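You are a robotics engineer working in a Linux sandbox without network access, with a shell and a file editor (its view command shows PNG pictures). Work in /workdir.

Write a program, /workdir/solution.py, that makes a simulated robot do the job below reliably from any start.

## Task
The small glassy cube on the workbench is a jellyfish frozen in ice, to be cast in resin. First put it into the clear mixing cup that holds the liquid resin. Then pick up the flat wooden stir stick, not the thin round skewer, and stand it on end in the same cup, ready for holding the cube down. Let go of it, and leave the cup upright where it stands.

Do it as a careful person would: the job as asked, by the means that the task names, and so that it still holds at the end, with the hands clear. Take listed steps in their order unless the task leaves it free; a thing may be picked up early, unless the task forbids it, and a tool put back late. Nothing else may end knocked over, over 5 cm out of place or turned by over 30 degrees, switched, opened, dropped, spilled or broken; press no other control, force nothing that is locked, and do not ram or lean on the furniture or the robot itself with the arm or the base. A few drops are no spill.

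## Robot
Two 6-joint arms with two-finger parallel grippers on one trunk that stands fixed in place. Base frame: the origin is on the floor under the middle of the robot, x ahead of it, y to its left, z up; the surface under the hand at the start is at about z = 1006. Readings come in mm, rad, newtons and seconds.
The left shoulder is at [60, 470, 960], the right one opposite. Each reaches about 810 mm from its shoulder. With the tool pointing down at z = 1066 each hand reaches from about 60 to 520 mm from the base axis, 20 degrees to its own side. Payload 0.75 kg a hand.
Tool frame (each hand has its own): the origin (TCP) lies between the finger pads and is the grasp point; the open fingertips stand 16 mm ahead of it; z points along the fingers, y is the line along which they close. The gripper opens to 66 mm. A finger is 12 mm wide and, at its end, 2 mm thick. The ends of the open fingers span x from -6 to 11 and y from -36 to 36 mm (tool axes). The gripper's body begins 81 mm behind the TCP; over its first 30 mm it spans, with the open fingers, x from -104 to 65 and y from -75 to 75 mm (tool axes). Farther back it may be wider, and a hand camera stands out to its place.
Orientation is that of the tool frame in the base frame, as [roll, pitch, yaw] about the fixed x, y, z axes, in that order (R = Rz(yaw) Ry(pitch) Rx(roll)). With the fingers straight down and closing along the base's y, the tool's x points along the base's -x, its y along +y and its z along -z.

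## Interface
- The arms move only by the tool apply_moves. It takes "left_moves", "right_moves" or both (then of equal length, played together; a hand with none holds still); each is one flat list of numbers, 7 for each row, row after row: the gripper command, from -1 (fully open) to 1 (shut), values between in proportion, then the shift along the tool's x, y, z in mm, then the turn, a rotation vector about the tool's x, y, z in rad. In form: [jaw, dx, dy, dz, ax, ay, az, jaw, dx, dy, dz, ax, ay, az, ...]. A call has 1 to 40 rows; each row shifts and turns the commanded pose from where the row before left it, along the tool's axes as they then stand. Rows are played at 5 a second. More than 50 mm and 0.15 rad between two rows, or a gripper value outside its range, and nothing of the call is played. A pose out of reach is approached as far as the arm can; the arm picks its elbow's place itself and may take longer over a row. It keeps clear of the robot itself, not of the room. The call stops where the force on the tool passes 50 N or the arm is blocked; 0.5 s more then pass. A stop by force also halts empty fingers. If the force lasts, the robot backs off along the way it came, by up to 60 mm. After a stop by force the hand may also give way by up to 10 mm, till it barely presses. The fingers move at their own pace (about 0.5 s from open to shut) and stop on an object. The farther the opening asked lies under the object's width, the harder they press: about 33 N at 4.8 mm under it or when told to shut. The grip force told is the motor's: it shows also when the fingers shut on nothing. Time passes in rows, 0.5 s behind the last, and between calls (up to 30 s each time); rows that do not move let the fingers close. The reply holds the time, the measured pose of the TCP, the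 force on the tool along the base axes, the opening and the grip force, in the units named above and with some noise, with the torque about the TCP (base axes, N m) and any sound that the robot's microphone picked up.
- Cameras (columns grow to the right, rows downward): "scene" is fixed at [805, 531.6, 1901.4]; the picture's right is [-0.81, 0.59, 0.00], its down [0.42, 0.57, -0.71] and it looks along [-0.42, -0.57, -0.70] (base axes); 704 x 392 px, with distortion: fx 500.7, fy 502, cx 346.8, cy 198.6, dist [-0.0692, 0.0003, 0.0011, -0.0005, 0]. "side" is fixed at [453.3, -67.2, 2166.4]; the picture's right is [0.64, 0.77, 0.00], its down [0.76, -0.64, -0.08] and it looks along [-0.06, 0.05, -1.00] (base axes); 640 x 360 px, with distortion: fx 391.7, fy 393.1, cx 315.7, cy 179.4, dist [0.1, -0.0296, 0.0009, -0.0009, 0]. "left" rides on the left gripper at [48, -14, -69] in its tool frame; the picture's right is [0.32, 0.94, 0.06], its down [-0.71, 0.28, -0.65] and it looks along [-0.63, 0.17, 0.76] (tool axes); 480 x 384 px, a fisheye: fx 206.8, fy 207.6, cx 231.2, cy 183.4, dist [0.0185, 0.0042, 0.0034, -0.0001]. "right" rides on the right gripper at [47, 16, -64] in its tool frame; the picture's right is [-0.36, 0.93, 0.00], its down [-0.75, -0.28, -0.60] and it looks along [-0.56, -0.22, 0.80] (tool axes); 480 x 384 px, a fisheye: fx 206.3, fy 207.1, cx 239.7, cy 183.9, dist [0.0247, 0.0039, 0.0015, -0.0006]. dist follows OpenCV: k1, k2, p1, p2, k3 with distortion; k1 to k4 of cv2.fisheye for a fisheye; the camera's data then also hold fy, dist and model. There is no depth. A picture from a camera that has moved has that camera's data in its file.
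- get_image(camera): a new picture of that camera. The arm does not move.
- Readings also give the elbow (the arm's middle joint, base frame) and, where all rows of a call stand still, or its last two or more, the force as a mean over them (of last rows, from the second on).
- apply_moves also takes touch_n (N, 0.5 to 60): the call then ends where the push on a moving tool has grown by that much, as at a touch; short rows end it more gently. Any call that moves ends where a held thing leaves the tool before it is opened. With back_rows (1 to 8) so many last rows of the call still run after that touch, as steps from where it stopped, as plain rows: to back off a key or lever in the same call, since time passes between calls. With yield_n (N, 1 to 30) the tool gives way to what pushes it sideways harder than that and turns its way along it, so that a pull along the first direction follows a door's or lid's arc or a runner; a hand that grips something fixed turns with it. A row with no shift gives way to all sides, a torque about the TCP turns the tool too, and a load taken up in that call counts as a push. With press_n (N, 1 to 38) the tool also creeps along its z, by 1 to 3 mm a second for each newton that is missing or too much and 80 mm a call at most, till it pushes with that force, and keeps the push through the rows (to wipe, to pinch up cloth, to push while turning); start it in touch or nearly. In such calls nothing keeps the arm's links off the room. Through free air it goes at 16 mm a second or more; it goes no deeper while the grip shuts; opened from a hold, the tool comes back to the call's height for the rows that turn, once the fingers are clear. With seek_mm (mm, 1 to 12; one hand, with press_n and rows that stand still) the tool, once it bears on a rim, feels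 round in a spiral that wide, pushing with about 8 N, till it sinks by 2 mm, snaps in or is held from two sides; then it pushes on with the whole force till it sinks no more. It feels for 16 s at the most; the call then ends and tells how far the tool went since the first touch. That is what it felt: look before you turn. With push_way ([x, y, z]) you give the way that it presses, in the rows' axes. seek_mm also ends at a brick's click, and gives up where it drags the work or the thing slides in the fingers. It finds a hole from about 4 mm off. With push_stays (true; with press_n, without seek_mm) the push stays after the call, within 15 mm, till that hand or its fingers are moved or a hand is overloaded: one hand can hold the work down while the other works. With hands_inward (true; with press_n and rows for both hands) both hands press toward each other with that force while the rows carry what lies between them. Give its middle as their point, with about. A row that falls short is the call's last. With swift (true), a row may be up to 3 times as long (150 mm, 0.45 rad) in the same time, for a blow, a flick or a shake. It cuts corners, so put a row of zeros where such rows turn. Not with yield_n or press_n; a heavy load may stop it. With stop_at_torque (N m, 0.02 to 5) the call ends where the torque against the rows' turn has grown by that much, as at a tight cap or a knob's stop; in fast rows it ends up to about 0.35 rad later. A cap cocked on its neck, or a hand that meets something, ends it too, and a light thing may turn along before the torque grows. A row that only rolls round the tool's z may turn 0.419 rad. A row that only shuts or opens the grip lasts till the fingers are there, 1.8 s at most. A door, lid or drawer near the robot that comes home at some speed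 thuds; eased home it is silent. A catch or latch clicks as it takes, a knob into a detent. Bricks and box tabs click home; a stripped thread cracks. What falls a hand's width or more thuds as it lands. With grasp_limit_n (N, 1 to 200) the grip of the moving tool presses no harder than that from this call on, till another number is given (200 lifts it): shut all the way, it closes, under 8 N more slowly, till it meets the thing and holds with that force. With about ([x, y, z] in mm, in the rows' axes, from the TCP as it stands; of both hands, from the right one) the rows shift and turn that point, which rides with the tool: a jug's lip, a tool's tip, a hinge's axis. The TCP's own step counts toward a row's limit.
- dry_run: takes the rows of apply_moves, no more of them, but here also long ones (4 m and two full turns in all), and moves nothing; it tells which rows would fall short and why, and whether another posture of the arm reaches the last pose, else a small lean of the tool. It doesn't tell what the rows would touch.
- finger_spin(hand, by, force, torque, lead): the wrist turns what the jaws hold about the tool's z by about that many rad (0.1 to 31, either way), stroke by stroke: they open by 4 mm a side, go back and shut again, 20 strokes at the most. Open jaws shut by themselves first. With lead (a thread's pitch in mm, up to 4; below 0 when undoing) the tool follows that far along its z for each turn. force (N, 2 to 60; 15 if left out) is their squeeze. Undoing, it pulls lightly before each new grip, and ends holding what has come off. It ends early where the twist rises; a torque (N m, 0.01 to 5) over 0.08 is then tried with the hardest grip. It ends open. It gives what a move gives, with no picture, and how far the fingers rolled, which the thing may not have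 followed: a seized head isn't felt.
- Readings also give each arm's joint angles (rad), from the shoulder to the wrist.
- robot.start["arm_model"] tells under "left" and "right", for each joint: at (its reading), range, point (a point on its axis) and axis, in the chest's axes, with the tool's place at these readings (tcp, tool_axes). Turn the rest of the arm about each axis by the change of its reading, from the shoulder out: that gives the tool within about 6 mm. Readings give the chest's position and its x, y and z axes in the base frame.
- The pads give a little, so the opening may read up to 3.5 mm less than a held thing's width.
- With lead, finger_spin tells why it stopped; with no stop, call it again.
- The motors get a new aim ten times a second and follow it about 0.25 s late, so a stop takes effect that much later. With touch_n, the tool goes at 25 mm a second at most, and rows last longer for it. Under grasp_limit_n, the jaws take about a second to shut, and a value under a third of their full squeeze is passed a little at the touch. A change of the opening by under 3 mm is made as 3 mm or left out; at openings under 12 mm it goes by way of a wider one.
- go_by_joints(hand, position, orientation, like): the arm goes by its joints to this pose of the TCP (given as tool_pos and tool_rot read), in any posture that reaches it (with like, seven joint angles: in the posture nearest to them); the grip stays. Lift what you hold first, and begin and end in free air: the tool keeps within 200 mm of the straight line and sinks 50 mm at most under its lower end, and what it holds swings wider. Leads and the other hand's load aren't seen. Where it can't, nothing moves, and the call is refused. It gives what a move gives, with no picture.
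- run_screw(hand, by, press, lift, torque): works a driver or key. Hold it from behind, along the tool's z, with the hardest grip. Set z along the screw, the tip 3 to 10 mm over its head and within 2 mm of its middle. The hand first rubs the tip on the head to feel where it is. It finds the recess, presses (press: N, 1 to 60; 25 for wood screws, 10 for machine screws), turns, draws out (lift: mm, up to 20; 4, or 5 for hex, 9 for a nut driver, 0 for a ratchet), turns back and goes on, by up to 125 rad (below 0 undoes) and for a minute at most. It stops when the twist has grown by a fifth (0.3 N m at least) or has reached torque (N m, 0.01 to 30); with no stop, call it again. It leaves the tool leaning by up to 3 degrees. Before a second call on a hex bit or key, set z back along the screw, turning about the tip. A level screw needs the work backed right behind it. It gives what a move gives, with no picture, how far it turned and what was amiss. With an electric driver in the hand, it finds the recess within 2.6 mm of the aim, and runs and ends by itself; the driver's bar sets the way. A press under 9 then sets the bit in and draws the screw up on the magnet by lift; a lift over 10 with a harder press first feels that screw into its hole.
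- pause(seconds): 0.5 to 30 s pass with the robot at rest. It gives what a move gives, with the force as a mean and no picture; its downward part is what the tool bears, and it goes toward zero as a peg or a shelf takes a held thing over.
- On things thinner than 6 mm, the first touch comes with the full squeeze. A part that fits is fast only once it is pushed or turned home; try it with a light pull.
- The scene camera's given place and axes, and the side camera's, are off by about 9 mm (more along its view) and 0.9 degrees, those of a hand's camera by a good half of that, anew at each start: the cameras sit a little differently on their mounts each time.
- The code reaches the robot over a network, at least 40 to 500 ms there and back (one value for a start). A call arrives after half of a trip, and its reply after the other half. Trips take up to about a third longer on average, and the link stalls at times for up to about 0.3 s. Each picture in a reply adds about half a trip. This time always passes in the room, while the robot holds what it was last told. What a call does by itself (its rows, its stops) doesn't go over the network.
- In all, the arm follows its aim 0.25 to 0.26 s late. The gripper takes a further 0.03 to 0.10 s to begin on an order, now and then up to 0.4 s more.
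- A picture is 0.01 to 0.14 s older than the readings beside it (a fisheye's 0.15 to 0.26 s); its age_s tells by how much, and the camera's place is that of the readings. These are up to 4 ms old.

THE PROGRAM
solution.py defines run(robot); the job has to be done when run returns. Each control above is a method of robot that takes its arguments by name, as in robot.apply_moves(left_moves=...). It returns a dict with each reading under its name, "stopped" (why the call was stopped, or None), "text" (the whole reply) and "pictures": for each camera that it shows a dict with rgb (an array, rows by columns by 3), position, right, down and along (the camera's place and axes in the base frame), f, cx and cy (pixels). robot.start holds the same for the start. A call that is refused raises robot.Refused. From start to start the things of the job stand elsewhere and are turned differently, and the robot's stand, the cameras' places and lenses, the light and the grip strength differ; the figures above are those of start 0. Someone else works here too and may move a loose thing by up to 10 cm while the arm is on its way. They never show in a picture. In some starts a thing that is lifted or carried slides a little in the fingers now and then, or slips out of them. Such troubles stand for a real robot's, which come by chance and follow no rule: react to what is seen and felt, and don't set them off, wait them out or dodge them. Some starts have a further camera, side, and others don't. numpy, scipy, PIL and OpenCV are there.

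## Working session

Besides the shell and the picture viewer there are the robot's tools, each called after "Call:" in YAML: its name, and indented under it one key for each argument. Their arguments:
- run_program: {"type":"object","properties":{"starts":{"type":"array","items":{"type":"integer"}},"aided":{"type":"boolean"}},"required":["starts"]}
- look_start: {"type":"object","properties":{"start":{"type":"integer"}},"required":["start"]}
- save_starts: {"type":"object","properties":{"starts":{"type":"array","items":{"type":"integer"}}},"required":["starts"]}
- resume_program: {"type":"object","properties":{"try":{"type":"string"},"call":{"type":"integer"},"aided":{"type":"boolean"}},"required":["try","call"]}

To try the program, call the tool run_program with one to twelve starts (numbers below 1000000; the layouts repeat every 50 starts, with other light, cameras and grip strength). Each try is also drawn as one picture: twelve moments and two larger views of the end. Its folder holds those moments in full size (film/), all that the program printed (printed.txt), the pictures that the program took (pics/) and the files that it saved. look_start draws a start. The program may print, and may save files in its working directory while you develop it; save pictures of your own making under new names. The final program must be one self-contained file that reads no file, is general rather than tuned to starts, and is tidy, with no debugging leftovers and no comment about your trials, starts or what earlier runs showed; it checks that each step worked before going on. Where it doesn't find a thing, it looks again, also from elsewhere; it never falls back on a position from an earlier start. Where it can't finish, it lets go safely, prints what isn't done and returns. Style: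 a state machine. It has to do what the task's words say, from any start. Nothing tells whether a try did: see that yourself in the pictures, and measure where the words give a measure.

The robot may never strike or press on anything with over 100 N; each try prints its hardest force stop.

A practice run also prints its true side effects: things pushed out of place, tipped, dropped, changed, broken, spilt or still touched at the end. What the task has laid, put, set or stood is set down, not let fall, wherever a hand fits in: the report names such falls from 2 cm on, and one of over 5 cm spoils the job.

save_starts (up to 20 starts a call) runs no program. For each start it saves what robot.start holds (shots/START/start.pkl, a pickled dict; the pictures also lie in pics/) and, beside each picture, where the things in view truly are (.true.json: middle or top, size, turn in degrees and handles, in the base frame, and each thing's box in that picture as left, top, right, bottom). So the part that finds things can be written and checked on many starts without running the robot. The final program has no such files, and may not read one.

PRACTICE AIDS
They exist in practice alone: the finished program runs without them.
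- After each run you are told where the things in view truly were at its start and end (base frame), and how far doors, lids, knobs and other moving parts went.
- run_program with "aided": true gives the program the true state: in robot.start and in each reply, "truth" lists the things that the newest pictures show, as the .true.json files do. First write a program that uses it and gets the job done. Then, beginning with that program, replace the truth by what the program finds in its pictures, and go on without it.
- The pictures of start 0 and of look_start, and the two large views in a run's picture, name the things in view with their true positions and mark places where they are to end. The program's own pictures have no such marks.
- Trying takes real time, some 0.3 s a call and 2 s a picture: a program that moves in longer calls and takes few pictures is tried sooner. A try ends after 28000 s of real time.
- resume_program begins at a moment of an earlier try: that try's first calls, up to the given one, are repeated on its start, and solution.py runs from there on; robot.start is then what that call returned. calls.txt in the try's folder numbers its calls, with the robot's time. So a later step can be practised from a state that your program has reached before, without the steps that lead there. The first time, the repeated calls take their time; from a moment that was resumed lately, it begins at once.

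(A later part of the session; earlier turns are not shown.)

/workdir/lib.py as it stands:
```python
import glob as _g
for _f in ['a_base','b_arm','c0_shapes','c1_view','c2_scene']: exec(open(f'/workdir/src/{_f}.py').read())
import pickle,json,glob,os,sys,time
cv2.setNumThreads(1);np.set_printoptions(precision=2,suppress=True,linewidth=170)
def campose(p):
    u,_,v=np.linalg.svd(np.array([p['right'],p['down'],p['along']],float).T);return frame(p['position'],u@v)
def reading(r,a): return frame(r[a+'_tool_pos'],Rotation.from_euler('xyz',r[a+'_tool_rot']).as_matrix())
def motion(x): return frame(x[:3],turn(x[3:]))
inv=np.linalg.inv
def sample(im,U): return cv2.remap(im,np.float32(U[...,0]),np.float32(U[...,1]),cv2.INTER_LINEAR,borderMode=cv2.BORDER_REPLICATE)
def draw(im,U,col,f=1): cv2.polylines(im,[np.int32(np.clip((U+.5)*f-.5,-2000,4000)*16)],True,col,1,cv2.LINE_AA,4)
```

```bash
cd /workdir && cat src/t_log.py build.py plantest.py; diff src_bak4/d_plan.py src/d_plan.py; diff src_bak4/e_job.py src/e_job.py; diff src_bak4/b_arm.py src/b_arm.py
```

```text
# ================= development wrapper (not in the final build)
import pickle,sys,time,traceback
LOG=[];np.set_printoptions(precision=1,suppress=True,linewidth=200)
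class Rec:
    def __init__(s,robot):
        s.r=robot;s.start=dict(robot.start);s.Refused=robot.Refused;s.last=robot.start;s.tag='start';s.n=0
        for c,p in robot.start['pictures'].items(): s.note(c,p,robot.start.get('truth'))
        M=OPT.get('move');s.move=M and list(M[np.random.default_rng().integers(len(M))]);D=OPT.get('drop');g=np.random.default_rng();s.drop=D and[*D[g.integers(len(D))],g.random()]
        if np.random.default_rng().random()<OPT.get('noside',0): s.start['pictures']={c:p for c,p in s.start['pictures'].items() if c!='side'}
    def note(s,c,p,truth):
        p=dict(p);p['jpg']=cv2.imencode('.jpg',p.pop('rgb'),[cv2.IMWRITE_JPEG_QUALITY,98,cv2.IMWRITE_JPEG_SAMPLING_FACTOR,cv2.IMWRITE_JPEG_SAMPLING_FACTOR_444])[1]
        LOG.append(dict(cam=c,tag=s.tag,call=s.n,pic=p,truth=truth,read={k:v for k,v in s.last.items() if k not in('pictures','truth','text','arm_model')}))
    def __getattr__(s,n):
        def f(**k):
            if s.drop and n=='apply_moves' and s.tag==s.drop[1] and s.job.thing==s.drop[0] and s.job.arm.jaw>.9:
                s.drop[2]-=1
                if s.drop[2]<0:
                    key=s.job.arm.name+'_moves';R=np.reshape(k[key],(-1,7));i=int(len(R)*s.drop[3]);J=1-2*(s.job.arm.opening+9)/66
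                    k[key]=[float(v) for v in np.vstack([R[:i],[[J,0,0,0,0,0,0]]*3,R[i:]]).ravel()];print('INJECTED drop',s.drop,s.n);s.drop=None
            s.n+=1;r=getattr(s.r,n)(**k)
            if 't' in r: s.last=r
            if n=='get_image' and s.tag!='watch': s.note(k['camera'],r['pictures'][k['camera']],r.get('truth'))
            extra=[l for l in r['text'].split('\n') if not l.startswith(('left_','right_','t:','chest','taken','stops so')) and 'joints allow' not in l]
            if n=='apply_moves' and s.tag in OPT.get('spy',()):
                s.n+=1;a=s.job.arm.name;q=s.r.get_image(camera=a);s.note(a,q['pictures'][a],q['truth']);T={t['name']:t for t in q['truth']};print('     spy',s.n,r[a+'_gripper_width'],[(N[-5:],*map(int,T[N]['centre']),int(T[N]['yaw']),T[N]['tilt'],int(T[N]['foot_top_z'][0])) for N in(TRUE[s.job.thing],'mixing cup' if s.tag in('insert','retreat') else 'stick tin') if N in T])
            if extra: print('  >',s.n,extra)
            return r
        return f
TRUE={'cube':'jellyfish ice cube','cup':'mixing cup','stick':'stir stick','tin':'stick tin'}
def wrap(cls,name,after):
    f=getattr(cls,name)
    def g(s,*a,**k): r=f(s,*a,**k);after(s,r,*a,**k);return r
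    setattr(cls,name,g)
VERD=[]
wrap(Scene,'jump',lambda s,r,v,n,e:r and e>0 and VERD.append((n,'M')));wrap(Scene,'discover',lambda s,r,v,n:VERD.append((n,'D')))
wrap(Scene,'follow',lambda s,r,V,n:VERD.append((n,'+-'[not r]+(''.join(str(int(9.99*b)) if a>.2 else '.' for a,b in(v.compare(n,s.silhouette(v,n)) for v in V)) if s.place[n] not in(None,'cup') else ''))))
wrap(Scene,'votes_in_cup',lambda s,r,v,n:print('    in cup',n,round(float(r),2),'bench',round(float(s.blob(v,n,s.clutter.grid).votes),2)))
def looked(j,shown):
    cams=j.cameras
    S=j.scene;T={t['name']:t for l in LOG[-len(cams):] for t in l['truth'] or []};o=[]
    for n in TRUE:
        v=''.join(r for m,r in VERD if m==n)
        if not v: continue
        o.append(f'{n}:{v}')
        if S.place[n] not in(None,'cup') and n in shown and TRUE[n] in T: o[-1]+=str(S.pose(n)[:3,3]-T[TRUE[n]]['centre'])
        if S.place[n] in j.arms: h=S.held(n);o[-1]+=f' held{h[:3,3]} pitch {np.degrees(np.arctan(h[2,0]/h[0,0])) if n=="stick" else np.degrees(np.arctan(h[0,2]/h[2,2])):.0f}'
    print('    look',j.robot.n,len(LOG)-1,' '.join(o));VERD.clear()
    LOG[-1]['est']=dict(bench=S.bench,place=dict(S.place),pose={n:S.pose(n) for n in TRUE if S.place[n] not in(None,'cup')},size={n:S.size(n) for n in TRUE},hand={a:S.hand(a) for a in j.arms},cam={c:S.filter[c+' camera'] for c in j.cameras},room={k:np.packbits(v<0) for k,v in S.clutter.room.items()})
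wrap(Job,'look',looked)
deg=lambda T:round(float(np.degrees(np.arccos(-T[2,2]))))
wrap(Planner,'choose_grasp',lambda s,g,n,like=None:print('    grasp',g and(g.arm.name,round(g.cost),'tilt',deg(g.pose),g.pose[:3,3],'changed',like and round(separation(like.pose,g.pose),1).item(),'tip',transform(np.linalg.solve(g.pose,g.arm.pose),FINGERTIP)-FINGERTIP,'skew',round(57*float(np.cross(g.pose[:3,1],g.arm.pose[:3,1])[2]),1))))
wrap(Planner,'step_up',lambda s,r,a,p:separation(r[0],a.pose)>1 and print('    sidestep',(r[0]-a.pose)[:3,3],57*a.pose[:3,:3]@turn_between(a.pose,r[0]),'gap',round(s.gap(transform(shifted(a.pose,6*UP),p)),1),round(s.gap(transform(shifted(r[0],6*UP),p)),1)))
wrap(Job,'plan_delivery',lambda s,d:print('    delivery',d and(round(d.cost),[deg(p) for p in d.poses],'off',round(separation(s.arm.pose,d.poses[0])))))
wrap(Arm,'touch_down',lambda s,r,p:print('    touched',(s.pose-p)[:3,3],round(s.support,1)))
wrap(Planner,'stick_drag',lambda s,r:print('    drag',r[0].name,'tilt',deg(r[1]),'at',transform(np.linalg.solve(s.scene.pose('stick'),r[1]),FINGERTIP),'stroke',r[2]@s.scene.pose('stick')[:3,:3],r[2]))
wrap(Arm,'nudge',lambda s,r,d,step=0:s.robot.tag=='drag' and print('      nudge',d,s.pose[:3,3],round(s.support)))
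wrap(Arm,'shut',lambda s,r:print('    shut',s.opening,round(s.support,1)))
def closed(s,r,p,step=10):
    if s.robot.tag in OPT.get('miss',()):
        A=turn(heading_of(p[:3,3]-s.shoulder)*UP);print('    miss (out,left,up)',(s.pose-p)[:3,3]@A,57*(p[:3,:3]@turn_between(p,s.pose))@A,'lag',(s.aim-s.reading)[:3,3]@A,1e3*(s.inverse(s.aim)[0]-s.joints),round(s.support))
wrap(Arm,'close_in',closed)
_look=Job.look
def look(j):
    m=j.robot.move;S=j.scene
    if m and j.robot.tag==m[2] and j.to_do and j.thing==m[1] and S.place[m[0]]=='bench':
        m[3]-=1
        if m[3]<0:
            g=np.random.default_rng();d=np.r_[g.uniform(30,100)*level(g.uniform(0,7)),g.normal(0,.3)*UP];r=_look(j);S.filter[m[0]]+=d;print('INJECTED belief shift',m,d);j.robot.move=None;return r
    return _look(j)
Job.look=look
_differ=differ
def differ(a,b):
    c=a-b;u,l=np.percentile(np.abs(c-np.median(c)),[50,99.5]);print(f' {l:.1f}/{u:.2f}',end='!'*int(_differ(a,b)));return _differ(a,b)
_survey=Job.survey
def survey(j):
    r=_survey(j)
    if OPT.get('tour') and not j.plans and j.scene.place['cup']:
        g=np.random.default_rng()
        for n in g.permutation(['cup','cup','stick','cube'])[:OPT['tour']]:
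            if j.scene.place[n]: j.inspect(j.scene.pose(n)[:3,3]+g.normal(0,[50,70,30]))
        r=_survey(j)
    return r
Job.survey=survey
def staged(name):
    f=getattr(Job,name)
    def g(j): j.robot.tag=name;j.robot.job=j;print(name.upper(),j.robot.n,'t',j.robot.last['t'],'cpu',round(time.process_time(),1));return f(j)
    setattr(Job,name,g)
for _s in State:
    if _s is not State.END: staged(_s.name.lower())
def run(robot):
    out=sys.stdout;sys.stdout=open('out.txt','w')
    try:
        Job(Rec(robot)).run()
        if OPT.get('watch'):
            L=[{t['name']:t for t in robot.get_image(camera='side' if 'side' in robot.start['pictures'] else 'scene')['truth']} for i in range(OPT['watch'])];u=[t for l in LOG for t in l['truth'] if t['name']=='mixing cup'][-1]
            for n in('cube','stick'):
                Q=[T[TRUE[n]] for T in L if TRUE[n] in T];z=[int(t['centre'][2]+sum(t['foot_top_z'])) for t in Q]
                if Q: print('WATCH',n,''.join(str(min(v-min(z),9)) for v in z),np.subtract(Q[-1]['centre'],u['centre']),'foot',Q[-1]['foot_top_z'][0]-u['foot_top_z'][0],'yaw',Q[0]['yaw'],Q[-1]['yaw'],'tilt',Q[-1]['tilt'])
    except Exception: print('CRASH',traceback.format_exc())
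    finally:
        pickle.dump(LOG,open('log.pkl','wb'));sys.stdout.close();sys.stdout=out
        print(''.join(l for l in open('out.txt') if any(k in l for k in('failed','INJECTED','CRASH','one:','Error','nowhere'))),end='')
"""python build.py NET [dev [OPT-dict]] -> solution.py"""
import sys,pickle,zlib,base64,textwrap,numpy as np
def weights(net):
    P=pickle.load(open(net,'rb'));b=b''
    for W,B in zip(P[::2],P[1::2]):
        s=np.maximum(abs(W).max(0),1e-9)/127;b+=s.astype('<f4').tobytes()+B.astype('<f4').tobytes()+np.round(W/s).astype('i1').tobytes()
    return base64.b64encode(zlib.compress(b,9)).decode()
if __name__=='__main__':
    s=''.join(open(f'src/{f}.py').read() for f in['a_base','b_arm','c0_shapes','c1_view','c2_scene','d_plan','e_job']);w=weights(sys.argv[1])
    s+='\n\n# The network, layer by layer: each output\'s scale and bias (float32), then the kernel (int8).\nWEIGHTS = """\n'+'\n'.join(w[i:i+112] for i in range(0,len(w),112))+'\n"""\n'
    if 'dev' in sys.argv: s+='OPT='+(sys.argv[3] if len(sys.argv)>3 else '{}')+open('src/t_log.py').read()
    open('solution.py','w').write(s);compile(s,'solution.py','exec');print(len(s))
"""python plantest.py N [thing...]: move a thing by <=10 cm in logged scenes; is there still a plan?"""
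from lib import *
exec(open('src/d_plan.py').read())
from types import SimpleNamespace as NS
from multiprocessing import Pool
def scenes():
    if not os.path.exists('scenes.pkl'):
        S={}
        for f in sorted(glob.glob('runs/02[4-9]*/log.pkl')+glob.glob('runs/03[01]*/log.pkl')+glob.glob('runs/020*/log.pkl')):
            E=[l['est'] for l in pickle.load(open(f,'rb')) if 'est' in l and 'room' in l['est']];A=[e for e in E if all(p=='bench' for p in e['place'].values())];B=[e for e in E if e['place']['stick']=='bench']
            if A: S[int(f.split('start')[1][:-8])%50]=dict(A[-1],room=B[-4]['room'])
        pickle.dump(S,open('scenes.pkl','wb'))
    return pickle.load(open('scenes.pkl','rb'))
def build(s):
    e=SC[s];r=NS(start=pickle.load(open(f'shots/{s}/start.pkl','rb')));arms={n:Arm(r,n) for n in('left','right')};S=Scene(arms,['scene','left','right']);S.filter['bench']=e['bench']
    for n,T in e['pose'].items():
        S.filter[n+' size']=np.log(e['size'][n]/USUAL_SIZE[n]);S.put(n,'bench',frame(T[:3,3]*[1,1,0],T[:3,:3]),np.ones(6));S.spots.extend(transform(T,SHAPES[n]*e['size'][n])[:,:2])
    C=S.clutter
    for k in C.KINDS:
        t=cv2.morphologyEx(np.unpackbits(e['room'][k])[:C.weight.size].reshape(C.weight.shape),cv2.MORPH_CLOSE,C.NOOK);o,i=(cv2.distanceTransform(c,cv2.DIST_L2,5) for c in(1-t,t));C.room[k]=4*np.minimum(o-i+t-.5,50)
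    return S,Planner(S,arms)
def trial(a):
    s,n,k=a;S,P=build(s);g=np.random.default_rng([s,k]);x=S.filter[n].copy()
    for _ in range(200*(k>0)):
        d=np.r_[g.uniform(40,100)*level(g.uniform(0,7)),g.normal(0,.25)*UP];S.filter[n]=x+d
        if P.gap(P.thing_points(n,S.pose(n)) if n!='cup' else transform(S.pose(n),SHAPES[n]*S.size(n)),n)>5: break
    else: S.filter[n]=x
    S.spots.extend(transform(S.pose(n),SHAPES[n]*S.size(n))[:,:2]);d=(S.filter[n]-x)[[0,1,5]];res=[]
    for m in('cube','stick'):
        if n in(m,'cup'):
            r=''
            for _ in range(5):
                G=P.choose_grasp(m)
                if G or m=='cube': break
                try: arm,f,l=P.stick_drag();l=shifted(f,l)
                except StepFailed: break
                r+='s';p=transform(f,FINGERTIP)*[1,1,0];q=transform(l,FINGERTIP)*[1,1,0];T=S.held(m);c,h=T[:3,3],heading_of(T[:,0]);drag=abs((p-c)@level(h+np.pi/2))<8;u=(p-c)@level(h)
                for t in np.linspace(0,1,60):
                    z=p+t*(q-p);N=level(h+np.pi/2)
                    if drag: c=c+((z-c)@level(h)-u)*level(h);w=(z-c)@N
                    else: u=(z-c)@level(h);v=(z-c)@N;w=-np.sign(v)*max(14-abs(v),0)*(abs(u)<105)
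                    c=c+w*N/(1+u*u/3000);h+=w*u/(3000+u*u)
                S.put(m,'bench',frame(c,turn(h*UP)),np.ones(6))
            if not G: r+='NOGRASP'
            else:
                held=inv(G.pose)@S.pose(m)
                if any(P.delivery(G.arm,m,held,mm) for mm in(.8,0)): r+='ok'
                else:
                    H=P.resting_pose(G.arm,m,held);r+='NOREST' if H is None else 'relay' if P.direct_grasp(m,H@held,.3) else 'NODELIV'
            res.append(m+':'+r)
        S.place[m]='cup'
    return s,n,k,' '.join(res),d
if __name__=='__main__':
    import collections
    SC=scenes();J=[(s,n,k) for s in sorted(SC) for n in sys.argv[2:] or('cube','stick','cup') for k in range(1,int(sys.argv[1])+1)] or[(s,'cup',0) for s in SC]
    with Pool(2) as p: O=p.map(trial,J,1)
    for k,v in sorted(collections.Counter((o[1],o[3]) for o in O).items()): print(k,v,[(o[0],o[2],*map(int,o[4][:2])) for o in O if(o[1],o[3])==k][:9] if 'NO' in k[1] or v<4 else '')
7a8
> DRAG_OPENING = 4.0     # how far apart they stand on top of it
307,309c308,335
<     def stick_sweep(self):
<         """An arm, and two poses between which its shut fingertips swing an end of the stick into reach."""
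<         pose, (length, width, _) = self.scene.pose("stick"), self.scene.size("stick")
---
>     def touches(self, arm, spot):
>         """Poses in which the arm's shut fingertips rest on a spot."""
>         hand, angles = arm.hand_points(DRAG_OPENING), np.linspace(-1.6, 1.6, 5)
>         for swing, tilt, roll in itertools.product(angles, (0.15, 0.4, 0.65), angles):
>             axes = tool_axes(heading_of(spot - arm.shoulder) + swing, tilt) @ turn((roll + swing) * UP)
>             pose = self.within_reach(arm, frame(spot - axes @ FINGERTIP, axes), FINGERTIP, 1.5)
>             if pose is not None:
>                 pose = shifted(pose, (spot[2] - transform(pose, hand)[:, 2].min()) * UP)
>                 points = transform(pose, hand)
>                 if min(self.gap(points, "stick"), points[hand[:, 2] < -30, 2].min() - spot[2] - 8) > 3:
>                     yield pose
> 
>     def strokes(self, offset):
>         """Free strokes of fingertips that rest on the stick this far from its middle, and where they leave it."""
>         pose, length = self.scene.pose("stick"), self.scene.size("stick")[0]
>         least_gap = min(self.gap(self.thing_points("stick", pose), "stick") - 3, 0)
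>         for way, heading in itertools.product((35, 70), np.arange(12) * np.pi / 6):
>             ahead, aside, _ = stroke = way * level(heading)
>             # The stick trails the fingertips as a cart does its drawbar.
>             swing = turn(np.arctan2(offset * aside, length ** 2 / 14 + offset * (offset + ahead / 2)) * UP)
>             after = pose @ frame([offset, 0, 0] + stroke - offset * swing[:, 0], swing)
>             gap = self.gap(np.vstack([self.thing_points("stick", p) for p in (after, (pose + after) / 2)]), "stick")
>             if gap > least_gap:
>                 yield 0.2 * way + 3 * max(3 - gap, 0), pose[:3, :3] @ stroke, after
> 
>     def stick_drag(self):
>         """An arm, a pose and a stroke by which fingertips draw the stick to where it can be gripped."""
>         pose, (length, _, height) = self.scene.pose("stick"), self.scene.size("stick")
311,329c337,347
<         for arm, end, angle in itertools.product(self.arms.values(), (-1, 1), (0.3, 0.45)):
<             along = end * level(heading_of(pose[:, 0]))
<             sense = np.sign(np.cross(UP, along) @ (arm.shoulder - pose[:3, 3]))
<             pull = sense * np.cross(UP, along)
<             after = self.grasps(arm, "stick", frame(pose[:3, 3], turn(sense * angle * UP) @ pose[:3, :3]), 2.0)
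<             hand = arm.hand_points(0)
<             for inset, lean, roll in itertools.product((16, 26), (0, 0.2, 0.4), (-2.1, -1.1, 1.1, 2.1)):
<                 spot = pose[:3, 3] + (length / 2 - inset) * along - (width / 2 + 12) * pull
<                 axes = turn(lean * np.cross(UP, along)) @ tool_axes(heading_of(-pull), 0.2) @ turn(roll * UP)
<                 first = self.within_reach(arm, frame(spot - axes @ FINGERTIP, axes), FINGERTIP, 1.5)
<                 if first is None:
<                     continue
<                 first = shifted(first, (self.scene.bench - transform(first, hand)[:, 2].min()) * UP)
<                 last = shifted(first, (10 + (length / 2 - inset) * np.tan(angle)) * pull)
<                 gap = min(self.gap(transform(first, hand), "stick"), self.gap(transform(last, hand), "stick"),
<                           transform(first, hand[hand[:, 2] < -30])[:, 2].min() - self.scene.bench)
<                 if gap > 0:
<                     cost = (after[0].cost if after else 100) + 30 * angle + 3 * max(14 - gap, 0)
<                     options.append((cost - 0.2 * inset - 20 * abs(first[2, 2]) + abs(roll), arm, first, last))
---
>         for arm, offset in itertools.product(self.arms.values(), np.linspace(-0.4, 0.4, 5) * length):
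>             starts = list(self.touches(arm, transform(pose, np.array([offset, 0, height / 2]))))
>             hand = arm.hand_points(DRAG_OPENING)
>             for cost, stroke, after in self.strokes(offset) if starts else ():
>                 grasps = self.grasps(arm, "stick", after, 2.0)
>                 cost += (grasps[0].cost + 60 / np.sqrt(len(grasps)) if grasps
>                          else np.linalg.norm(after[:3, 3] - arm.shoulder))
>                 for start in starts:
>                     gap = min(self.gap(transform(start, hand) + part * stroke, "stick") for part in (0, 0.5, 1))
>                     if gap > 3 and arm.joints_for(shifted(start, stroke)) is not None:
>                         options.append((cost + 3 * max(15 - gap, 0) + 30 * start[2, 2], arm, start, stroke))
7c7
<     SWEEP = enum.auto()
---
>     DRAG = enum.auto()
209c209
<         return State.APPROACH if self.grasp else State.SWEEP
---
>         return State.APPROACH if self.grasp else State.DRAG
211,214c211,214
<     def sweep(self):
<         """Swing an end of the stick into reach with the fingertips."""
<         arm, first, last = self.planner.stick_sweep()
<         planned, stroke = self.scene.pose("stick"), (last - first)[:3, 3]
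---
>     def drag(self):
>         """Draw the stick into reach with the fingertips."""
>         arm, first, stroke = self.planner.stick_drag()
>         planned = self.scene.pose("stick")
216c216
<         arm.open_to(7)
---
>         arm.open_to(DRAG_OPENING)
226,227c226,227
<         arm.nudge(stroke, 5)
<         arm.nudge(40 * UP - 0.2 * stroke)
---
>         arm.wipe(stroke)
>         arm.lift_off()
179a180,189
>     def wipe(self, stroke):
>         """Move level along the bench in short stages, keeping up a light push on it."""
>         goal = self.pose[:3, 3] + stroke
>         for _ in range(20):
>             rest = (goal - self.pose[:3, 3]) * [1, 1, 0]
>             if np.linalg.norm(rest) < 4:
>                 break
>             relief = np.clip((self.support - 1.2 * FRICTION) / 2, -3, 3)
>             self.nudge(min(np.linalg.norm(rest), 8) * unit(rest) + relief * UP)
> 
```

```bash
cd /workdir && ls runs | tail -5 && sed -n '/^DRAG/,/^APPROACH/p' runs/036_start430/out.txt | head -70
```

```text
035_start386
035_start387
036_start430
036_start432
036_start434
DRAG 110 t 127.4 cpu 18.5
    drag right tilt 11 at [83.   0.   2.8] stroke [17.5 30.3  0. ] [-29.5  18.9   0. ]
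    look 117 63 cup:+990.[-2.  -4.1 -0.1] stick:+8838[-0.9 -3.   1.2] tin:+9.6.[-2.5 -4.   0.4]
    look 124 67 cup:+991.[-1.5 -4.2 -0.7] stick:+7729[-1.2 -3.3  0.6] tin:+986.[-1.  -3.2 -0.3]
      nudge [  0.2   0.9 -20.5] [ 605.  -487.5 1040.1] 6
      nudge [-0.  0. -3.] [ 604.7 -487.6 1040. ] 7
      nudge [-0.  0. -3.] [ 604.4 -487.6 1040.3] 9
      nudge [-0.  0. -3.] [ 604.1 -487.7 1040.3] 9
      nudge [-0.  0. -3.] [ 604.1 -487.7 1040.3] 11
      nudge [0. 0. 2.] [ 603.9 -487.7 1040.3] 6
    touched [ 3.5 -1.4 -2.4] 6.4
      nudge [-6.7  4.3 -3. ] [ 597.2 -486.8 1039.8] 11
      nudge [-6.3  5.  -1.2] [ 590.8 -483.3 1039.8] 10
      nudge [-6.   5.3 -1.4] [ 584.8 -478.2 1039.8] 11
      nudge [-5.9  5.4 -0.9] [ 578.1 -473.  1040.2] 13
      nudge [-3.7  4.1 -0.3] [ 575.2 -469.7 1039.9] 12
      nudge [0.  0.  3.5] [ 572.8 -467.4 1040.2] 0
      nudge [0.  0.  3.5] [ 570.9 -464.6 1041.2] -5
      nudge [0.  0.  3.5] [ 570.9 -464.5 1045.5] -5
    look 144 71 cup:+9908[-1.7 -3.9 -0.6] stick:MMM+7748[-1.2 -3.9  0.6] tin:MM+9.6.[-2.4 -2.5 -0.3]
CHOOSE 144 t 168.4 cpu 22.7
    grasp ('right', 24, 'tilt', 16, array([ 570. , -478.7, 1040.8]), 'changed', None, 'tip', array([ -40.5,    4.9, -171.8]), 'skew', -0.8)
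APPROACH 144 t 168.4 cpu 23.0
```

```bash
cd /workdir && cat vplan.py; cat env.sh; cat ed.py; cat fitstart.py; cat relabel.py; cat train.py
```

```text
import plantest as pt
from plantest import *
from mont import mont
pt.SC=scenes();keep=[];b=pt.build
def bb(s): keep.append(b(s));return keep[-1]
pt.build=bb;ims=[];T_=[]
for a in eval(sys.argv[1]):
    o=trial(a);S,P=keep[-1];g=S.clutter.grid;im=np.full(g.shape,255,'u1')
    for k,c in(('low',(0,0,255)),('tall',(0,200,200))): im[S.clutter.room[k]<0]=c
    im=cv2.resize(im,None,fx=2,fy=2,interpolation=0);px=lambda p:np.int32(((p[...,:2]-g[0,0,:2])/4+.5)*2)[...,::-1]
    for n in('stick','cup','tin'): cv2.polylines(im,[cv2.convexHull(px(transform(S.pose(n),SHAPES[n]*S.size(n))))],True,(0,120,0))
    for A in S.arms.values(): cv2.circle(im,tuple(map(int,px(A.shoulder))),int(np.sqrt(595**2-(S.bench+216-A.shoulder[2])**2)/2),(255,0,0))
    c=px(S.pose('stick')[:3,3]);x=max(c[0]-115,0);ims.append(im[140:360,x:x+230]);T_.append(f'{a[0]} {o[3][-12:]}')
cv2.imwrite('v/a.png',mont(ims,6,T_))
export OPENBLAS_NUM_THREADS=1 MALLOC_MMAP_THRESHOLD_=100000000 MALLOC_TRIM_THRESHOLD_=200000000
class Ed:
    def __init__(s,p): s.p=p;s.s=open(p).read()
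    def __enter__(s): return s
    def __exit__(s,t,*a):
        if t is None: open(s.p,'w').write(s.s)
    def rep(s,a,b): assert s.s.count(a)==1,(a,s.s.count(a));s.s=s.s.replace(a,b)
    def between(s,a,b,new): i=s.s.index(a);j=s.s.index(b,i) if b else len(s.s);s.s=s.s[:i]+new+s.s[j:]
from geo import *
import os,collections
USE=('stick tin','mixing cup','stir stick','jellyfish ice cube','sanding block','spare mixing cup','bamboo skewer','blue dye bottle cap')
def pts(t):
    if 'bottle' in t['name']: return boxpts(dict(t,name='stick tin'))
    return boxpts(t)
out={};R=collections.defaultdict(list);N=collections.Counter();D=collections.defaultdict(list)
for s in sorted(map(int,os.listdir('shots'))):
    st=pickle.load(open(f'shots/{s}/start.pkl','rb'))
    for c,p in st['pictures'].items():
        cam=Cam(p);T=json.load(open(f'shots/{s}/pics/000_{c}.true.json'))['things']
        for t in T: N[t['name']]+=1
        T=[t for t in T if t['name'] in USE and 'box' in t and t['box'][0]>0 and t['box'][1]>0 and t['box'][2]<cam.w-1 and t['box'][3]<cam.h-1]
        if len(T)<2 or cam.fish: continue
        P=[pts(t) for t in T];B=np.array([t['box'] for t in T],float)-.45
        def d(x):
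            U=[cam.proj(q,cam.p+x[:3],rv(x[3:])@cam.R) for q in P]
            return np.array([np.r_[u.min(0),u.max(0)] for u in U])-B
        def f(x):
            e=d(x);return np.r_[((e[:,:2]+e[:,2:])/2/.35).ravel(),x[:3]/7,x[3:]/.01]
        r=least_squares(f,np.zeros(6),loss='soft_l1',x_scale=[7]*3+[.01]*3)
        out[s,c]=r.x;D[c].append(np.r_[r.x[:3]@cam.R,np.degrees(r.x[3:]@cam.R)])
        for t,e in zip(T,d(r.x)): R[t['name']].append(e)
np.set_printoptions(precision=2,suppress=True)
for k,v in R.items(): v=np.array(v);print(k,len(v),np.median(v,0),1.48*np.median(abs(v-np.median(v,0)),0),(abs(v).max(1)>4).mean())
for k,v in D.items(): print(k,len(v),np.mean(v,0),np.std(v,0))
print(N);pickle.dump(out,open('fixedcams.pkl','wb'))
"""python relabel.py NET [pack] [src...]: refit cameras/hands to the net's masks, with the truth as prior."""
from label import *
import net
from types import SimpleNamespace as NS
from multiprocessing import Pool
RAW=int(os.environ.get('RAW',1))
MODEL=pickle.load(open('shots/0/start.pkl','rb'))['arm_model']
class Known(Scene):
    def fix(s,g,v,sd): s.filter.drift(g,sd,0);s.filter[g]=v
    def measure(s,f,groups,target,sd):
        v,J=s.filter.linearise(f,groups);s.filter=s.filter.updated(Measurement(target-v+J@s.filter.mean,J,np.diag(np.ones(len(v))*sd**2)))
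    def raw(s,view,name,R=2.5):
        o=next(s.outlines(view,name));N=outward_normals(o.pixels);t=np.arange(-R-1.25,R+1.3,.25);U=o.pixels[:,None]+t[:,None]*N[:,None];pr=sample(view.lab,U)
        d=np.linalg.norm(pr[:,8:]-pr[:,:-8],axis=2);d=(d+np.roll(d,1,0)+np.roll(d,-1,0))/3;k=d.argmax(1);e=t[4:-4][k]
        ok=(k>0)&(k<d.shape[1]-1)&(d.max(1)>.06)&(d.max(1)>1.8*d.min(1))&(view.read('clear',U).min(1)>.9)
        if name!='tin': ok&=view.read('tin',U).max(1)<.4
        if name in('stick','tin'): ok&=view.read('cup',U).max(1)<.4
        if name!='cube': ok&=view.read('cube',U).max(1)<.4
        return o,N,e,ok
    def raw_update(s,view,names):
        prior=s.filter
        for R in(2.5,2,1.5):
            rows=[]
            for n in names:
                o,N,e,ok=s.raw(view,n,R)
                if ok.sum()<8 or cv2.contourArea(np.float32(o.pixels))/cv2.arcLength(np.float32(o.pixels),True)<2: continue
                J=np.einsum('ni,nij->nj',N,o.slopes)[ok];var=(.4**2+({'cube':.4,'cup':1.}.get(n,.25)*o.pixels_per_mm[ok])**2)*(1+(2.5*e[ok]/R)**2)*max(ok.sum()/30,1)
                rows.append((e[ok]+J@s.filter.mean,J,np.diag(var)+.03))
            if not rows: break
            s.filter=prior.updated(Measurement(np.concatenate([r[0] for r in rows]),np.vstack([r[1] for r in rows]),linalg.block_diag(*[r[2] for r in rows])))
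def make_view(r,P):
    p=picture(r);v=View(r['cam'],p,dict(zip(CH,cv2.split(net.predict(P,p['rgb'])))));x=np.log(cv2.GaussianBlur(p['rgb'].astype('f4'),(0,0),.7)/level_of(p['rgb'])+1.)*2
    v.lab=cv2.transform(x,np.float32([[.33,.34,.33],[1.3,0,-1.3],[.6,-1.2,.6]]));return v
def refit(src,P):
    R=load(src);arms={}
    for r in R:
        if r['cam'] in r['hands'] and r['cam'] not in arms: a=arms[r['cam']]=Arm(NS(start=dict(r['read'],arm_model=MODEL,pictures={r['cam']:r['pic']})),r['cam']);a.take(R[0]['read'])
    S=Known(arms,{r['cam'] for r in R});st=R[0]['start'];S.fix('bench',R[-1]['bench'],.25);S.fix('scale',0,0);last={}
    for n,t in R[-1]['things'].items():
        size=t['size'].copy()
        if n=='stick': size[2]=USUAL_SIZE[n][2]*size[0]/205
        S.fix(n+' size',np.log(size/USUAL_SIZE[n]),np.minimum(.25/size,.02))
    for r in R:
        c=r['cam']
        if(st,c) in MNT: S.fix(c+' camera',MNT[st,c],0)
        if(st,c) in FIX: M=inv(campose(r['pic']))@r['pose'];S.fix(c+' camera',np.r_[M[:3,3],turn_between(np.eye(4),M)],[1,1,2,.001,.001,.001])
    def guess(v):
        C=v.pose
        if v.camera in arms: a=arms[v.camera];B=a.bracket;H=C@inv(B);e=(a.slopes(a.inverse(H)[0])-S.zeroed[a.name])@S.filter[a.name+' joints'];C=frame(H[:3,3]+e[:3],turn(e[3:])@H[:3,:3])@B
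        return C@motion(S.filter[v.camera+' camera'])
    for _,G in itertools.groupby(R,lambda r:r['read']['t']):
        G=list(G);V=[make_view(r,P) for r in G]
        for a,arm in arms.items():
            q=arm.joints;arm.take(G[0]['read']);ch=min(.14+.35*np.linalg.norm(arm.joints-q),.8);S.filter.drift(a,ch*S.HAND_ERROR,np.sqrt(1-ch*ch))
        names=[]
        for n in('tin','stick','cube','cup'):
            if n not in G[-1]['things']: continue
            t=G[-1]['things'][n];T=t['truth'];key=(t['place'],*T['centre'],T['yaw']);c=np.array(T['centre']);fresh=any(g['things'][n]['fresh'] for g in G if n in g['things'])
            if t['place']=='bench':
                if last.get(n)!=key: S.put(n,'bench',frame(c*[1,1,0]+(abs(t['pose'][2,:3])@S.size(n)-S.size(n)[2])/2*UP,t['pose'][:3,:3]),[.3,.3,0,0,0,.006])
            elif t['place'] in arms:
                if last[n][0]!=t['place']: S.put(n,t['place'],inv(arms[t['place']].reading)@t['pose'],[5,1.,5,.04,.1,.04])
                S.filter.drift(n,[.7,.1,.7,.004,.02,.004] if n=='cube' else [4,.3,4,.004,.05,.004])
                if fresh: S.measure(lambda:S.pose(n)[:3,3],[n,t['place']],c,.4)
                if n=='stick':
                    S.measure(lambda:transform(inv(S.held(n)),np.array([7.5,0,15]))[1:],[n],np.zeros(2),1.5)
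                    if fresh: S.measure(lambda:np.ptp(transform(S.pose(n),SHAPES[n]*S.size(n))[:,2:],axis=0),[n,t['place']],np.diff(T['foot_top_z']),2.5)
            elif n=='stick' and t['place']=='cup':
                lean=np.arccos(min((np.diff(T['foot_top_z'])[0]-2.5)/t['size'][0],1));best=[];L=t['size'][0]
                if last[n][0]!='cup' or abs(np.subtract(last[n][1:],key[1:])).max()>2:
                    W=V+[make_view(r,P) for r in R[G[-1]['i']+1:] if abs(np.subtract(r['things'][n]['truth']['centre'],c)).max()<3]
                    for q in(0,2):
                        A=turn((np.radians(T['yaw'])+q*np.pi/2)*UP)@turn([0,lean-np.pi/2,0]);X=c+np.linspace(.2,.48,8)[:,None]*L*A[:,0]
                        best.append((sum(sample(cv2.dilate(v.masks[n],np.ones((5,5))),v.lens.project(transform(inv(guess(v)),X))[None]/2).mean() for v in W),q,A))
                    b=max(best,key=lambda b:b[0]);G[0]['note']=([round(float(b[0]),1) for b in best],np.degrees(lean).round(),T['tilt'])
                    S.put(n,'cup',frame(c-(S.bench+S.size(n)[2]/2)*UP,b[2]),[.5,.5,.5,.05,.05,.05]);sl=S.filter.slots[n][3:];S.filter.covariance[np.ix_(sl,sl)]+=.3**2*np.outer(b[2][:,0],b[2][:,0])
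                S.filter.drift(n,[.3,.3,.3,.006,.006,.02])
            else: last[n]=key;continue
            last[n]=key;names.append(n)
        order=sorted(zip(G,V),key=lambda x:x[0]['cam'] in arms)
        for r,v in order:
            r['fit']={}
            if r['cam'] in arms and not r['own'] and r['hands'][r['cam']]['force']<3: S.filter=S.align(v,'fingers',S.filter).filter
            todo=sorted(names,key=lambda n:-v.compare(n,S.silhouette(v,n))[0]*{'tin':1.,'stick':.9,'cube':.95,'cup':.8}[n])
            for n in todo+todo:
                if r['fit'].get(n,(0,0,0,0))[3] or v.compare(n,S.silhouette(v,n))[0]<.08: continue
                f=S.align(v,n,S.filter);ok=f.overlap>(.45 if S.place[n]=='bench' else .3) and f.filter.strain<40;r['fit'][n]=(f.share,f.overlap,f.filter.strain,ok)
                if ok: S.filter=f.filter
            if RAW: S.raw_update(v,[n for n,f in r['fit'].items() if f[3] and n!='cup'])
        for r,v in order:
            r['pose']=S.camera(v);f=v.lens.focal[0];r['things']={n:dict(t) for n,t in G[-1]['things'].items()};r['resid']={}
            for a in arms:
                J=np.c_[np.eye(6),arms[a].jacobian-S.zeroed[a]];sl=np.r_[S.filter.slots[a],S.filter.slots[a+' joints']]
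                r['hands'][a]=dict(r['hands'][a],pose=S.hand(a),error=J@S.filter.mean[sl],cov=J@S.filter.covariance[np.ix_(sl,sl)]@J.T)
            sd=np.sqrt(np.trace(r['hands'][r['cam']]['cov'][3:,3:])/3) if r['cam'] in arms else 0;r['band']=(0,0) if sd<.011 else(2*sd,3)
            for n in names:
                o=next(S.outlines(v,n));w=v.read('clear',o.pixels[None])[0]+1e-3;J=np.einsum('ni,nij->nj',outward_normals(o.pixels),o.slopes);px=np.sqrt(np.average((J@S.filter.covariance*J).sum(1),weights=w))
                r['things'][n].update(pose=S.pose(n),size=S.size(n),known=True,band=(0,0) if px<1.3 else(2*px/f,0),px=px,match=v.compare(n,o.pixels))
                if px<1.3:
                    o,N,e,ok=S.raw(v,n,3);X=transform(inv(r['pose'])@S.pose(n),SHAPES[n]*S.size(n));loc=v.lens.outline(X)@SHAPES[n]
                    if len(loc)==len(e): r['resid'][n]=np.c_[loc,np.where(ok,e,np.nan),v.edges(n,o.pixels,N,4)[0],o.pixels_per_mm].astype('f4')
    return R
def job(src):
    R=refit(src,P);name=src.replace('/','_')
    pickle.dump([dict(r,pic={k:v for k,v in r['pic'].items() if k!='jpg'}) for r in R],open(f'fits/{name}.pkl','wb'))
    if 'pack' in sys.argv: pickle.dump([pack(r) for r in R],open(f'data/{name}.pkl','wb'))
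def fitted(src):
    R=pickle.load(open(f"fits/{src.replace('/','_')}.pkl",'rb'))
    for r,q in zip(R,load(src)): r['pic']=q['pic']
    return R
if __name__=='__main__':
    P=pickle.load(open(sys.argv[1],'rb'));os.makedirs('fits',exist_ok=True)
    with Pool(2) as p: p.map(job,[a for a in sys.argv[2:] if '/' in a] or sources(),1)
"""python train.py OUT STEPS LR [INIT]"""
from lib import *
import net,multiprocessing as mp
out,steps,lr=sys.argv[1],int(sys.argv[2]),float(sys.argv[3]);S=224;B=5;ZOOM=float(os.environ.get('ZOOM',1.6));HOLD=eval(os.environ.get('HOLD','()'))
D=[d for f in sorted(glob.glob('data/*.pkl')) for d in pickle.load(open(f,'rb')) if d['start']%50 not in HOLD]
import collections
cnt=collections.Counter((d['src'],d['cam'],d['tag'] if d['cam'][0]!='s' else '') for d in D)
pw=np.array([(2.2 if d['cam'][0]=='s' else 1)*(.6 if d['rough'] else 1)/cnt[d['src'],d['cam'],d['tag'] if d['cam'][0]!='s' else '']**.3 for d in D]);pw=np.cumsum(pw/pw.sum())
P=pickle.load(open(sys.argv[4],'rb')) if len(sys.argv)>4 else net.init(np.random.default_rng(0))
N=sum(p.size for p in P);sh=lambda n:np.frombuffer(mp.RawArray('f',n),'f4')
def views(buf):
    o=np.cumsum([0]+[p.size for p in P]);return [buf[a:b].reshape(p.shape) for a,b,p in zip(o,o[1:],P)]
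buf=sh(N);buf[:]=np.concatenate([p.ravel() for p in P]);P=views(buf);GB=[sh(N),sh(N)];G=[views(g) for g in GB];bar=mp.Barrier(2)
CW=np.float32([2,2,1,1.3,.7,.6,.5,.5]);SP=np.array([1.3,1.5,.6,.8,.4,.6,.5,.5])
def crop(rng):
    d=D[min(np.searchsorted(pw,rng.random()),len(D)-1)];h,w=d['shape'];im=cv2.imdecode(d['jpg'],1);L=np.frombuffer(zlib.decompress(d['lab']),'u1').reshape(4,h,w,4)
    z=np.exp(rng.uniform(np.log(.75),np.log(ZOOM if d['cam'][0]=='s' else 1.3))) if rng.random()<.7 else rng.uniform(.92,1.08)
    if d['spots'] and rng.random()<.8:
        p=SP[[i for i,_ in d['spots']]];c=d['spots'][rng.choice(len(p),p=p/p.sum())][1][rng.integers(12)]+rng.uniform(-70,70,2)/z
    else: c=rng.uniform([50,50],[2*w-50,2*h-50])
    a=rng.uniform(-np.pi,np.pi) if rng.random()<.6 else rng.normal(0,.3);plain=rng.random()<.15
    if plain: z=1;a=np.pi/2*rng.integers(4)*(rng.random()<.5);c=np.round(c/2)*2-.5
    A=np.array([[np.cos(a),-np.sin(a)],[np.sin(a),np.cos(a)]])*[rng.choice([-1,1]),1]/z
    if not plain: A=A+rng.normal(0,.025,(2,2))
    t=c-A@np.full(2,(S-1)/2);fl=cv2.INTER_LINEAR|cv2.WARP_INVERSE_MAP
    x=cv2.warpAffine(im,np.c_[A,t],(S,S),flags=fl).astype('f4');M=np.c_[A,(t+A@[.5,.5]-.5)/2];L=[cv2.warpAffine(l,M,(S//2,S//2),flags=fl) for l in L]
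    Y=np.concatenate(L[:2],2).astype('f4')/255;W=np.concatenate(L[2:],2).astype('f4')/255
    u=rng.random()
    if u<.25: x=cv2.GaussianBlur(x,(0,0),rng.uniform(.4,1.))
    elif u<.5: x=cv2.addWeighted(x,1.7,cv2.GaussianBlur(x,(0,0),1),-.7,0)
    if rng.random()<.6: n=NOISE[rng.integers(len(NOISE)-x.size):][:x.size].reshape(x.shape);x+=np.float32(rng.uniform(0,4))*n
    s=np.exp(rng.normal(0,.18));C=(s*np.eye(3)+(1-s)/3+rng.normal(0,.015,(3,3)))*np.exp(rng.normal(0,.05,(3,1))+rng.normal(0,.2))/d['level']
    x=cv2.log(np.maximum(cv2.transform(x,np.float32(C)),0)+np.float32(.2*np.exp(rng.normal(0,.12))))*np.float32(1.5*np.exp(rng.normal(0,.13)))
    return x,Y,W
NOISE=np.random.default_rng(1).normal(size=2000000).astype('f4')
def ortho(X):
    X=X/(np.linalg.norm(X)+1e-12)
    for _ in range(5): A=X.T@X;X=X@(3.4445*np.eye(len(A),dtype='f4')-4.775*A+2.0315*A@A)
    return X
def work(k):
    rng=np.random.default_rng();mine=[i for i in range(len(P)) if(i//2)%2==k];M={i:0*P[i] for i in mine};V={i:0*P[i] for i in mine};t0=time.time();st=np.zeros((3,8));gn=None
    for it in range(steps):
        GB[k][:]=0
        for b in range(B):
            x,Y,W=crop(rng);tp=[];z=net.forward(P,x,tp);p=1/(1+np.exp(-np.clip(z,-16,16)));e=(p-Y)*W
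            near=cv2.blur(cv2.dilate(np.minimum(Y,1-Y),None),(7,7));dz=e*(.35+3*near)*(CW/(S*S/40));g=net.backward(P,tp,dz)
            n=np.sqrt(sum(float((a*a).sum()) for a in g));gn=n if gn is None else .99*gn+.01*min(n,3*gn)
            for a,c in zip(G[k],g): a+=c*np.float32(min(1,3*gn/(n+1e-9)))
            if b==0: st+=np.array([np.ones(Y.size//8,'f4')@q.reshape(-1,8) for q in(np.minimum(p,Y)*W,np.maximum(p,Y)*W,e*e)])
        bar.wait();r=lr*min(1,(it+1)/150,(1-it/steps)/.6+.01)
        for i in mine:
            g=G[0][i]+G[1][i]
            if g.ndim==2 and i<len(P)-2: M[i]=.93*M[i]+g;P[i]*=np.float32(1-r*.03);P[i]-=np.float32(r)*ortho(g+.93*M[i])
            else: M[i]=.9*M[i]+.1*g;V[i]=.99*V[i]+.01*g*g;P[i]-=np.float32(r*.15)*M[i]/(np.sqrt(V[i]/(1-.99**(it+1)))+1e-9)
        bar.wait()
        if k==0 and((it+1)%(steps//20)==0 or it==steps-1):
            print(it+1,int(time.time()-t0),'IoU',(100*st[0]/st[1]).round(1),'sq',(st[2]/(steps//20)).round(1),flush=True);st*=0;pickle.dump([p.copy() for p in P],open(out,'wb'))
print(len(D),'pictures',N,'weights',flush=True);q=mp.Process(target=work,args=(1,),daemon=True);q.start();work(0)
```

```bash
cd /workdir && . ./env.sh && cat recs.py | head -70; free -m; df -h . | tail -1; ls nets
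```

```text
"""Round-0 records: one per picture, with poses from truth, boxes and readings."""
from lib import *
NAMES={'cube':'jellyfish ice cube','cup':'mixing cup','stick':'stir stick','tin':'stick tin'}
LAY=pickle.load(open('layouts.pkl','rb'));FIX=pickle.load(open('fixedcams.pkl','rb'));MNT=pickle.load(open('mounts.pkl','rb'))
def enc(rgb): return cv2.imencode('.jpg',rgb,[cv2.IMWRITE_JPEG_QUALITY,98,cv2.IMWRITE_JPEG_SAMPLING_FACTOR,cv2.IMWRITE_JPEG_SAMPLING_FACTOR_444])[1]
def shot_log(s):
    st=pickle.load(open(f'shots/{s}/start.pkl','rb'));T=json.load(open(f'shots/{s}/pics/000_scene.true.json'))['things'];L=[]
    for c in('scene','side','left','right'):
        if c in st['pictures']:
            p=dict(st['pictures'][c]);p['jpg']=enc(p.pop('rgb'));L.append(dict(cam=c,tag='start',pic=p,truth=T,read={k:v for k,v in st.items() if k not in('pictures','text','arm_model')}))
    return L
def records(src,s,L):
    cur=[dict(t) for t in LAY.get(s%50,[])];out=[];held={};place=dict(cube='bench',stick='bench',cup='bench',tin='bench')
    for i,l in enumerate(L):
        fresh=set()
        for t in l['truth']:
            if 'size' not in t: continue
            c=[(np.linalg.norm(np.subtract(u['centre'],t['centre'])),j) for j,u in enumerate(cur) if u['name']==t['name']]
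            if c and(min(c)[0]<70 or t['name'] not in('sanding block','spare mixing cup')): cur[min(c)[1]]=t
            else: cur.append(t)
            fresh.add(t['name'])
        T={t['name']:t for t in cur};r=l['read'];bench=np.mean([t['foot_top_z'][0] for t in cur if t['name'] in('mixing cup','sanding block')]+[T['mixing cup']['centre'][2]-T['mixing cup']['size'][2]/2])
        hands={a:dict(pose=reading(r,a),elbow=np.array(r[a+'_elbow']),shoulder=np.array([60,470*k,0])+r['chest position'],opening=r[a+'_gripper_width'],force=r[a+'_finger_force']) for a,k in(('left',1),('right',-1))}
        things={}
        for n,N in NAMES.items():
            if N not in T: continue
            t=T[N];c=np.array(t['centre']);size=np.array(t['size']);pose=frame(c,turn(np.radians(t['yaw'])*UP))
            if n!='stick': size[:2]=size[:2].mean()
            hold=[a for a,h in hands.items() if h['force']>3 and h['opening']>10 and(h['opening']>32)==(n=='cube') and (place[n]==a or np.linalg.norm(c-h['pose'][:3,3])<130)] if n in('cube','stick') else []
            if hold: place[n]=hold[0]
            elif n in('cube','stick') and np.hypot(*(c-T['mixing cup']['centre'])[:2])<45 and t['foot_top_z'][1]>bench+55: place[n]='cup'
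            elif abs(t['foot_top_z'][0]-bench)<3 and t['foot_top_z'][1]-t['foot_top_z'][0]<size[2]+3 and t['tilt']%180<3: place[n]='bench'
            elif n=='stick' and abs(t['foot_top_z'][0]-bench)<3 and t['tilt']==90 and t['foot_top_z'][1]-t['foot_top_z'][0]<size[1]+2: place[n]='bench';pose=pose@motion(np.array([0,0,0,np.pi/2,0,0]))
            else: place[n]='odd'
            things[n]=dict(pose=pose,size=size,place=place[n],known=place[n]=='bench',fresh=N in fresh,truth=t)
            if hold and out:
                H=hands[hold[0]]['pose'];c=transform(inv(H),c)
                if n=='stick':
                    d=unit((c-[7,0,15])*[1,0,1]);held[n]=frame(c*[1,0,1],np.array([d,[0,1,0],np.cross(d,[0,1,0])]).T) if N in fresh else held[n]
                elif out[-1]['things'][n]['place']!=place[n]:
                    z=unit(H[2,:3]*[1,0,1]);held[n]=frame(transform(inv(out[-1]['hands'][hold[0]]['pose']),out[-1]['things'][n]['pose'][:3,3])*[1,0,1],np.array([np.cross([0,1,0],z),[0,1,0],z]).T)
                things[n].update(pose=H@held[n],known=True,band=(.06,10) if l['cam'] in hands else(.002,12))
        c=l['cam'];P=campose(l['pic'])
        if c in hands: mount=MNT.get((s,c));pose=P@motion(np.zeros(6) if mount is None else mount);band=(.06,10);own=mount is not None
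        else: x=FIX.get((s,c),np.zeros(6));pose=frame(P[:3,3]+x[:3],turn(x[3:])@P[:3,:3]);band=(0,0) if(s,c) in FIX else(.03,0);own=False
        out.append(dict(src=src,start=s,i=i,cam=c,tag=l['tag'],pic=l['pic'],read=r,pose=pose,band=band,own=own,bench=bench,things=things,hands=hands,clutter=[t for t in cur if t['name'] not in NAMES.values()]))
    return out
def runlog(src): return pickle.load(open(src+'/log.pkl','rb'))
def usable(src):
    if src[5:8]<'009' or src[5:8] in('014','015'): return False
    if src[5:8]<'018': return True
    L=runlog(src);return len(L)>6 and L[0]['read']['t']==0 and L[-1]['truth'] is not None
def sources():
    R=[d[:-8] for d in sorted(glob.glob('runs/*/log.pkl')) if usable(d[:-8])];ran={int(d.split('start')[1]) for d in R}
    return R+[f'shots/{s}' for s in sorted(map(int,os.listdir('shots'))) if s not in ran]
def load(src):
    if src.startswith('shots'): s=int(src[6:]);return records(src,s,shot_log(s))
    s=int(src.split('start')[1]);L=runlog(src)
    if os.path.exists(f'shots/{s}'): L=shot_log(s)+[l for l in L if l['tag']!='start' or 'call' not in l or l['call']>0]
    return records(src,s,L)
def picture(r): return dict(r['pic'],rgb=cv2.imdecode(r['pic']['jpg'],1))
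               total        used        free      shared  buff/cache   available
Mem:            3983         359        3398          13         478        3624
Swap:              0           0           0
/dev/vda        252G  8.1G   74G  10% /
r1.pkl
r2.pkl
tmp.pkl
```

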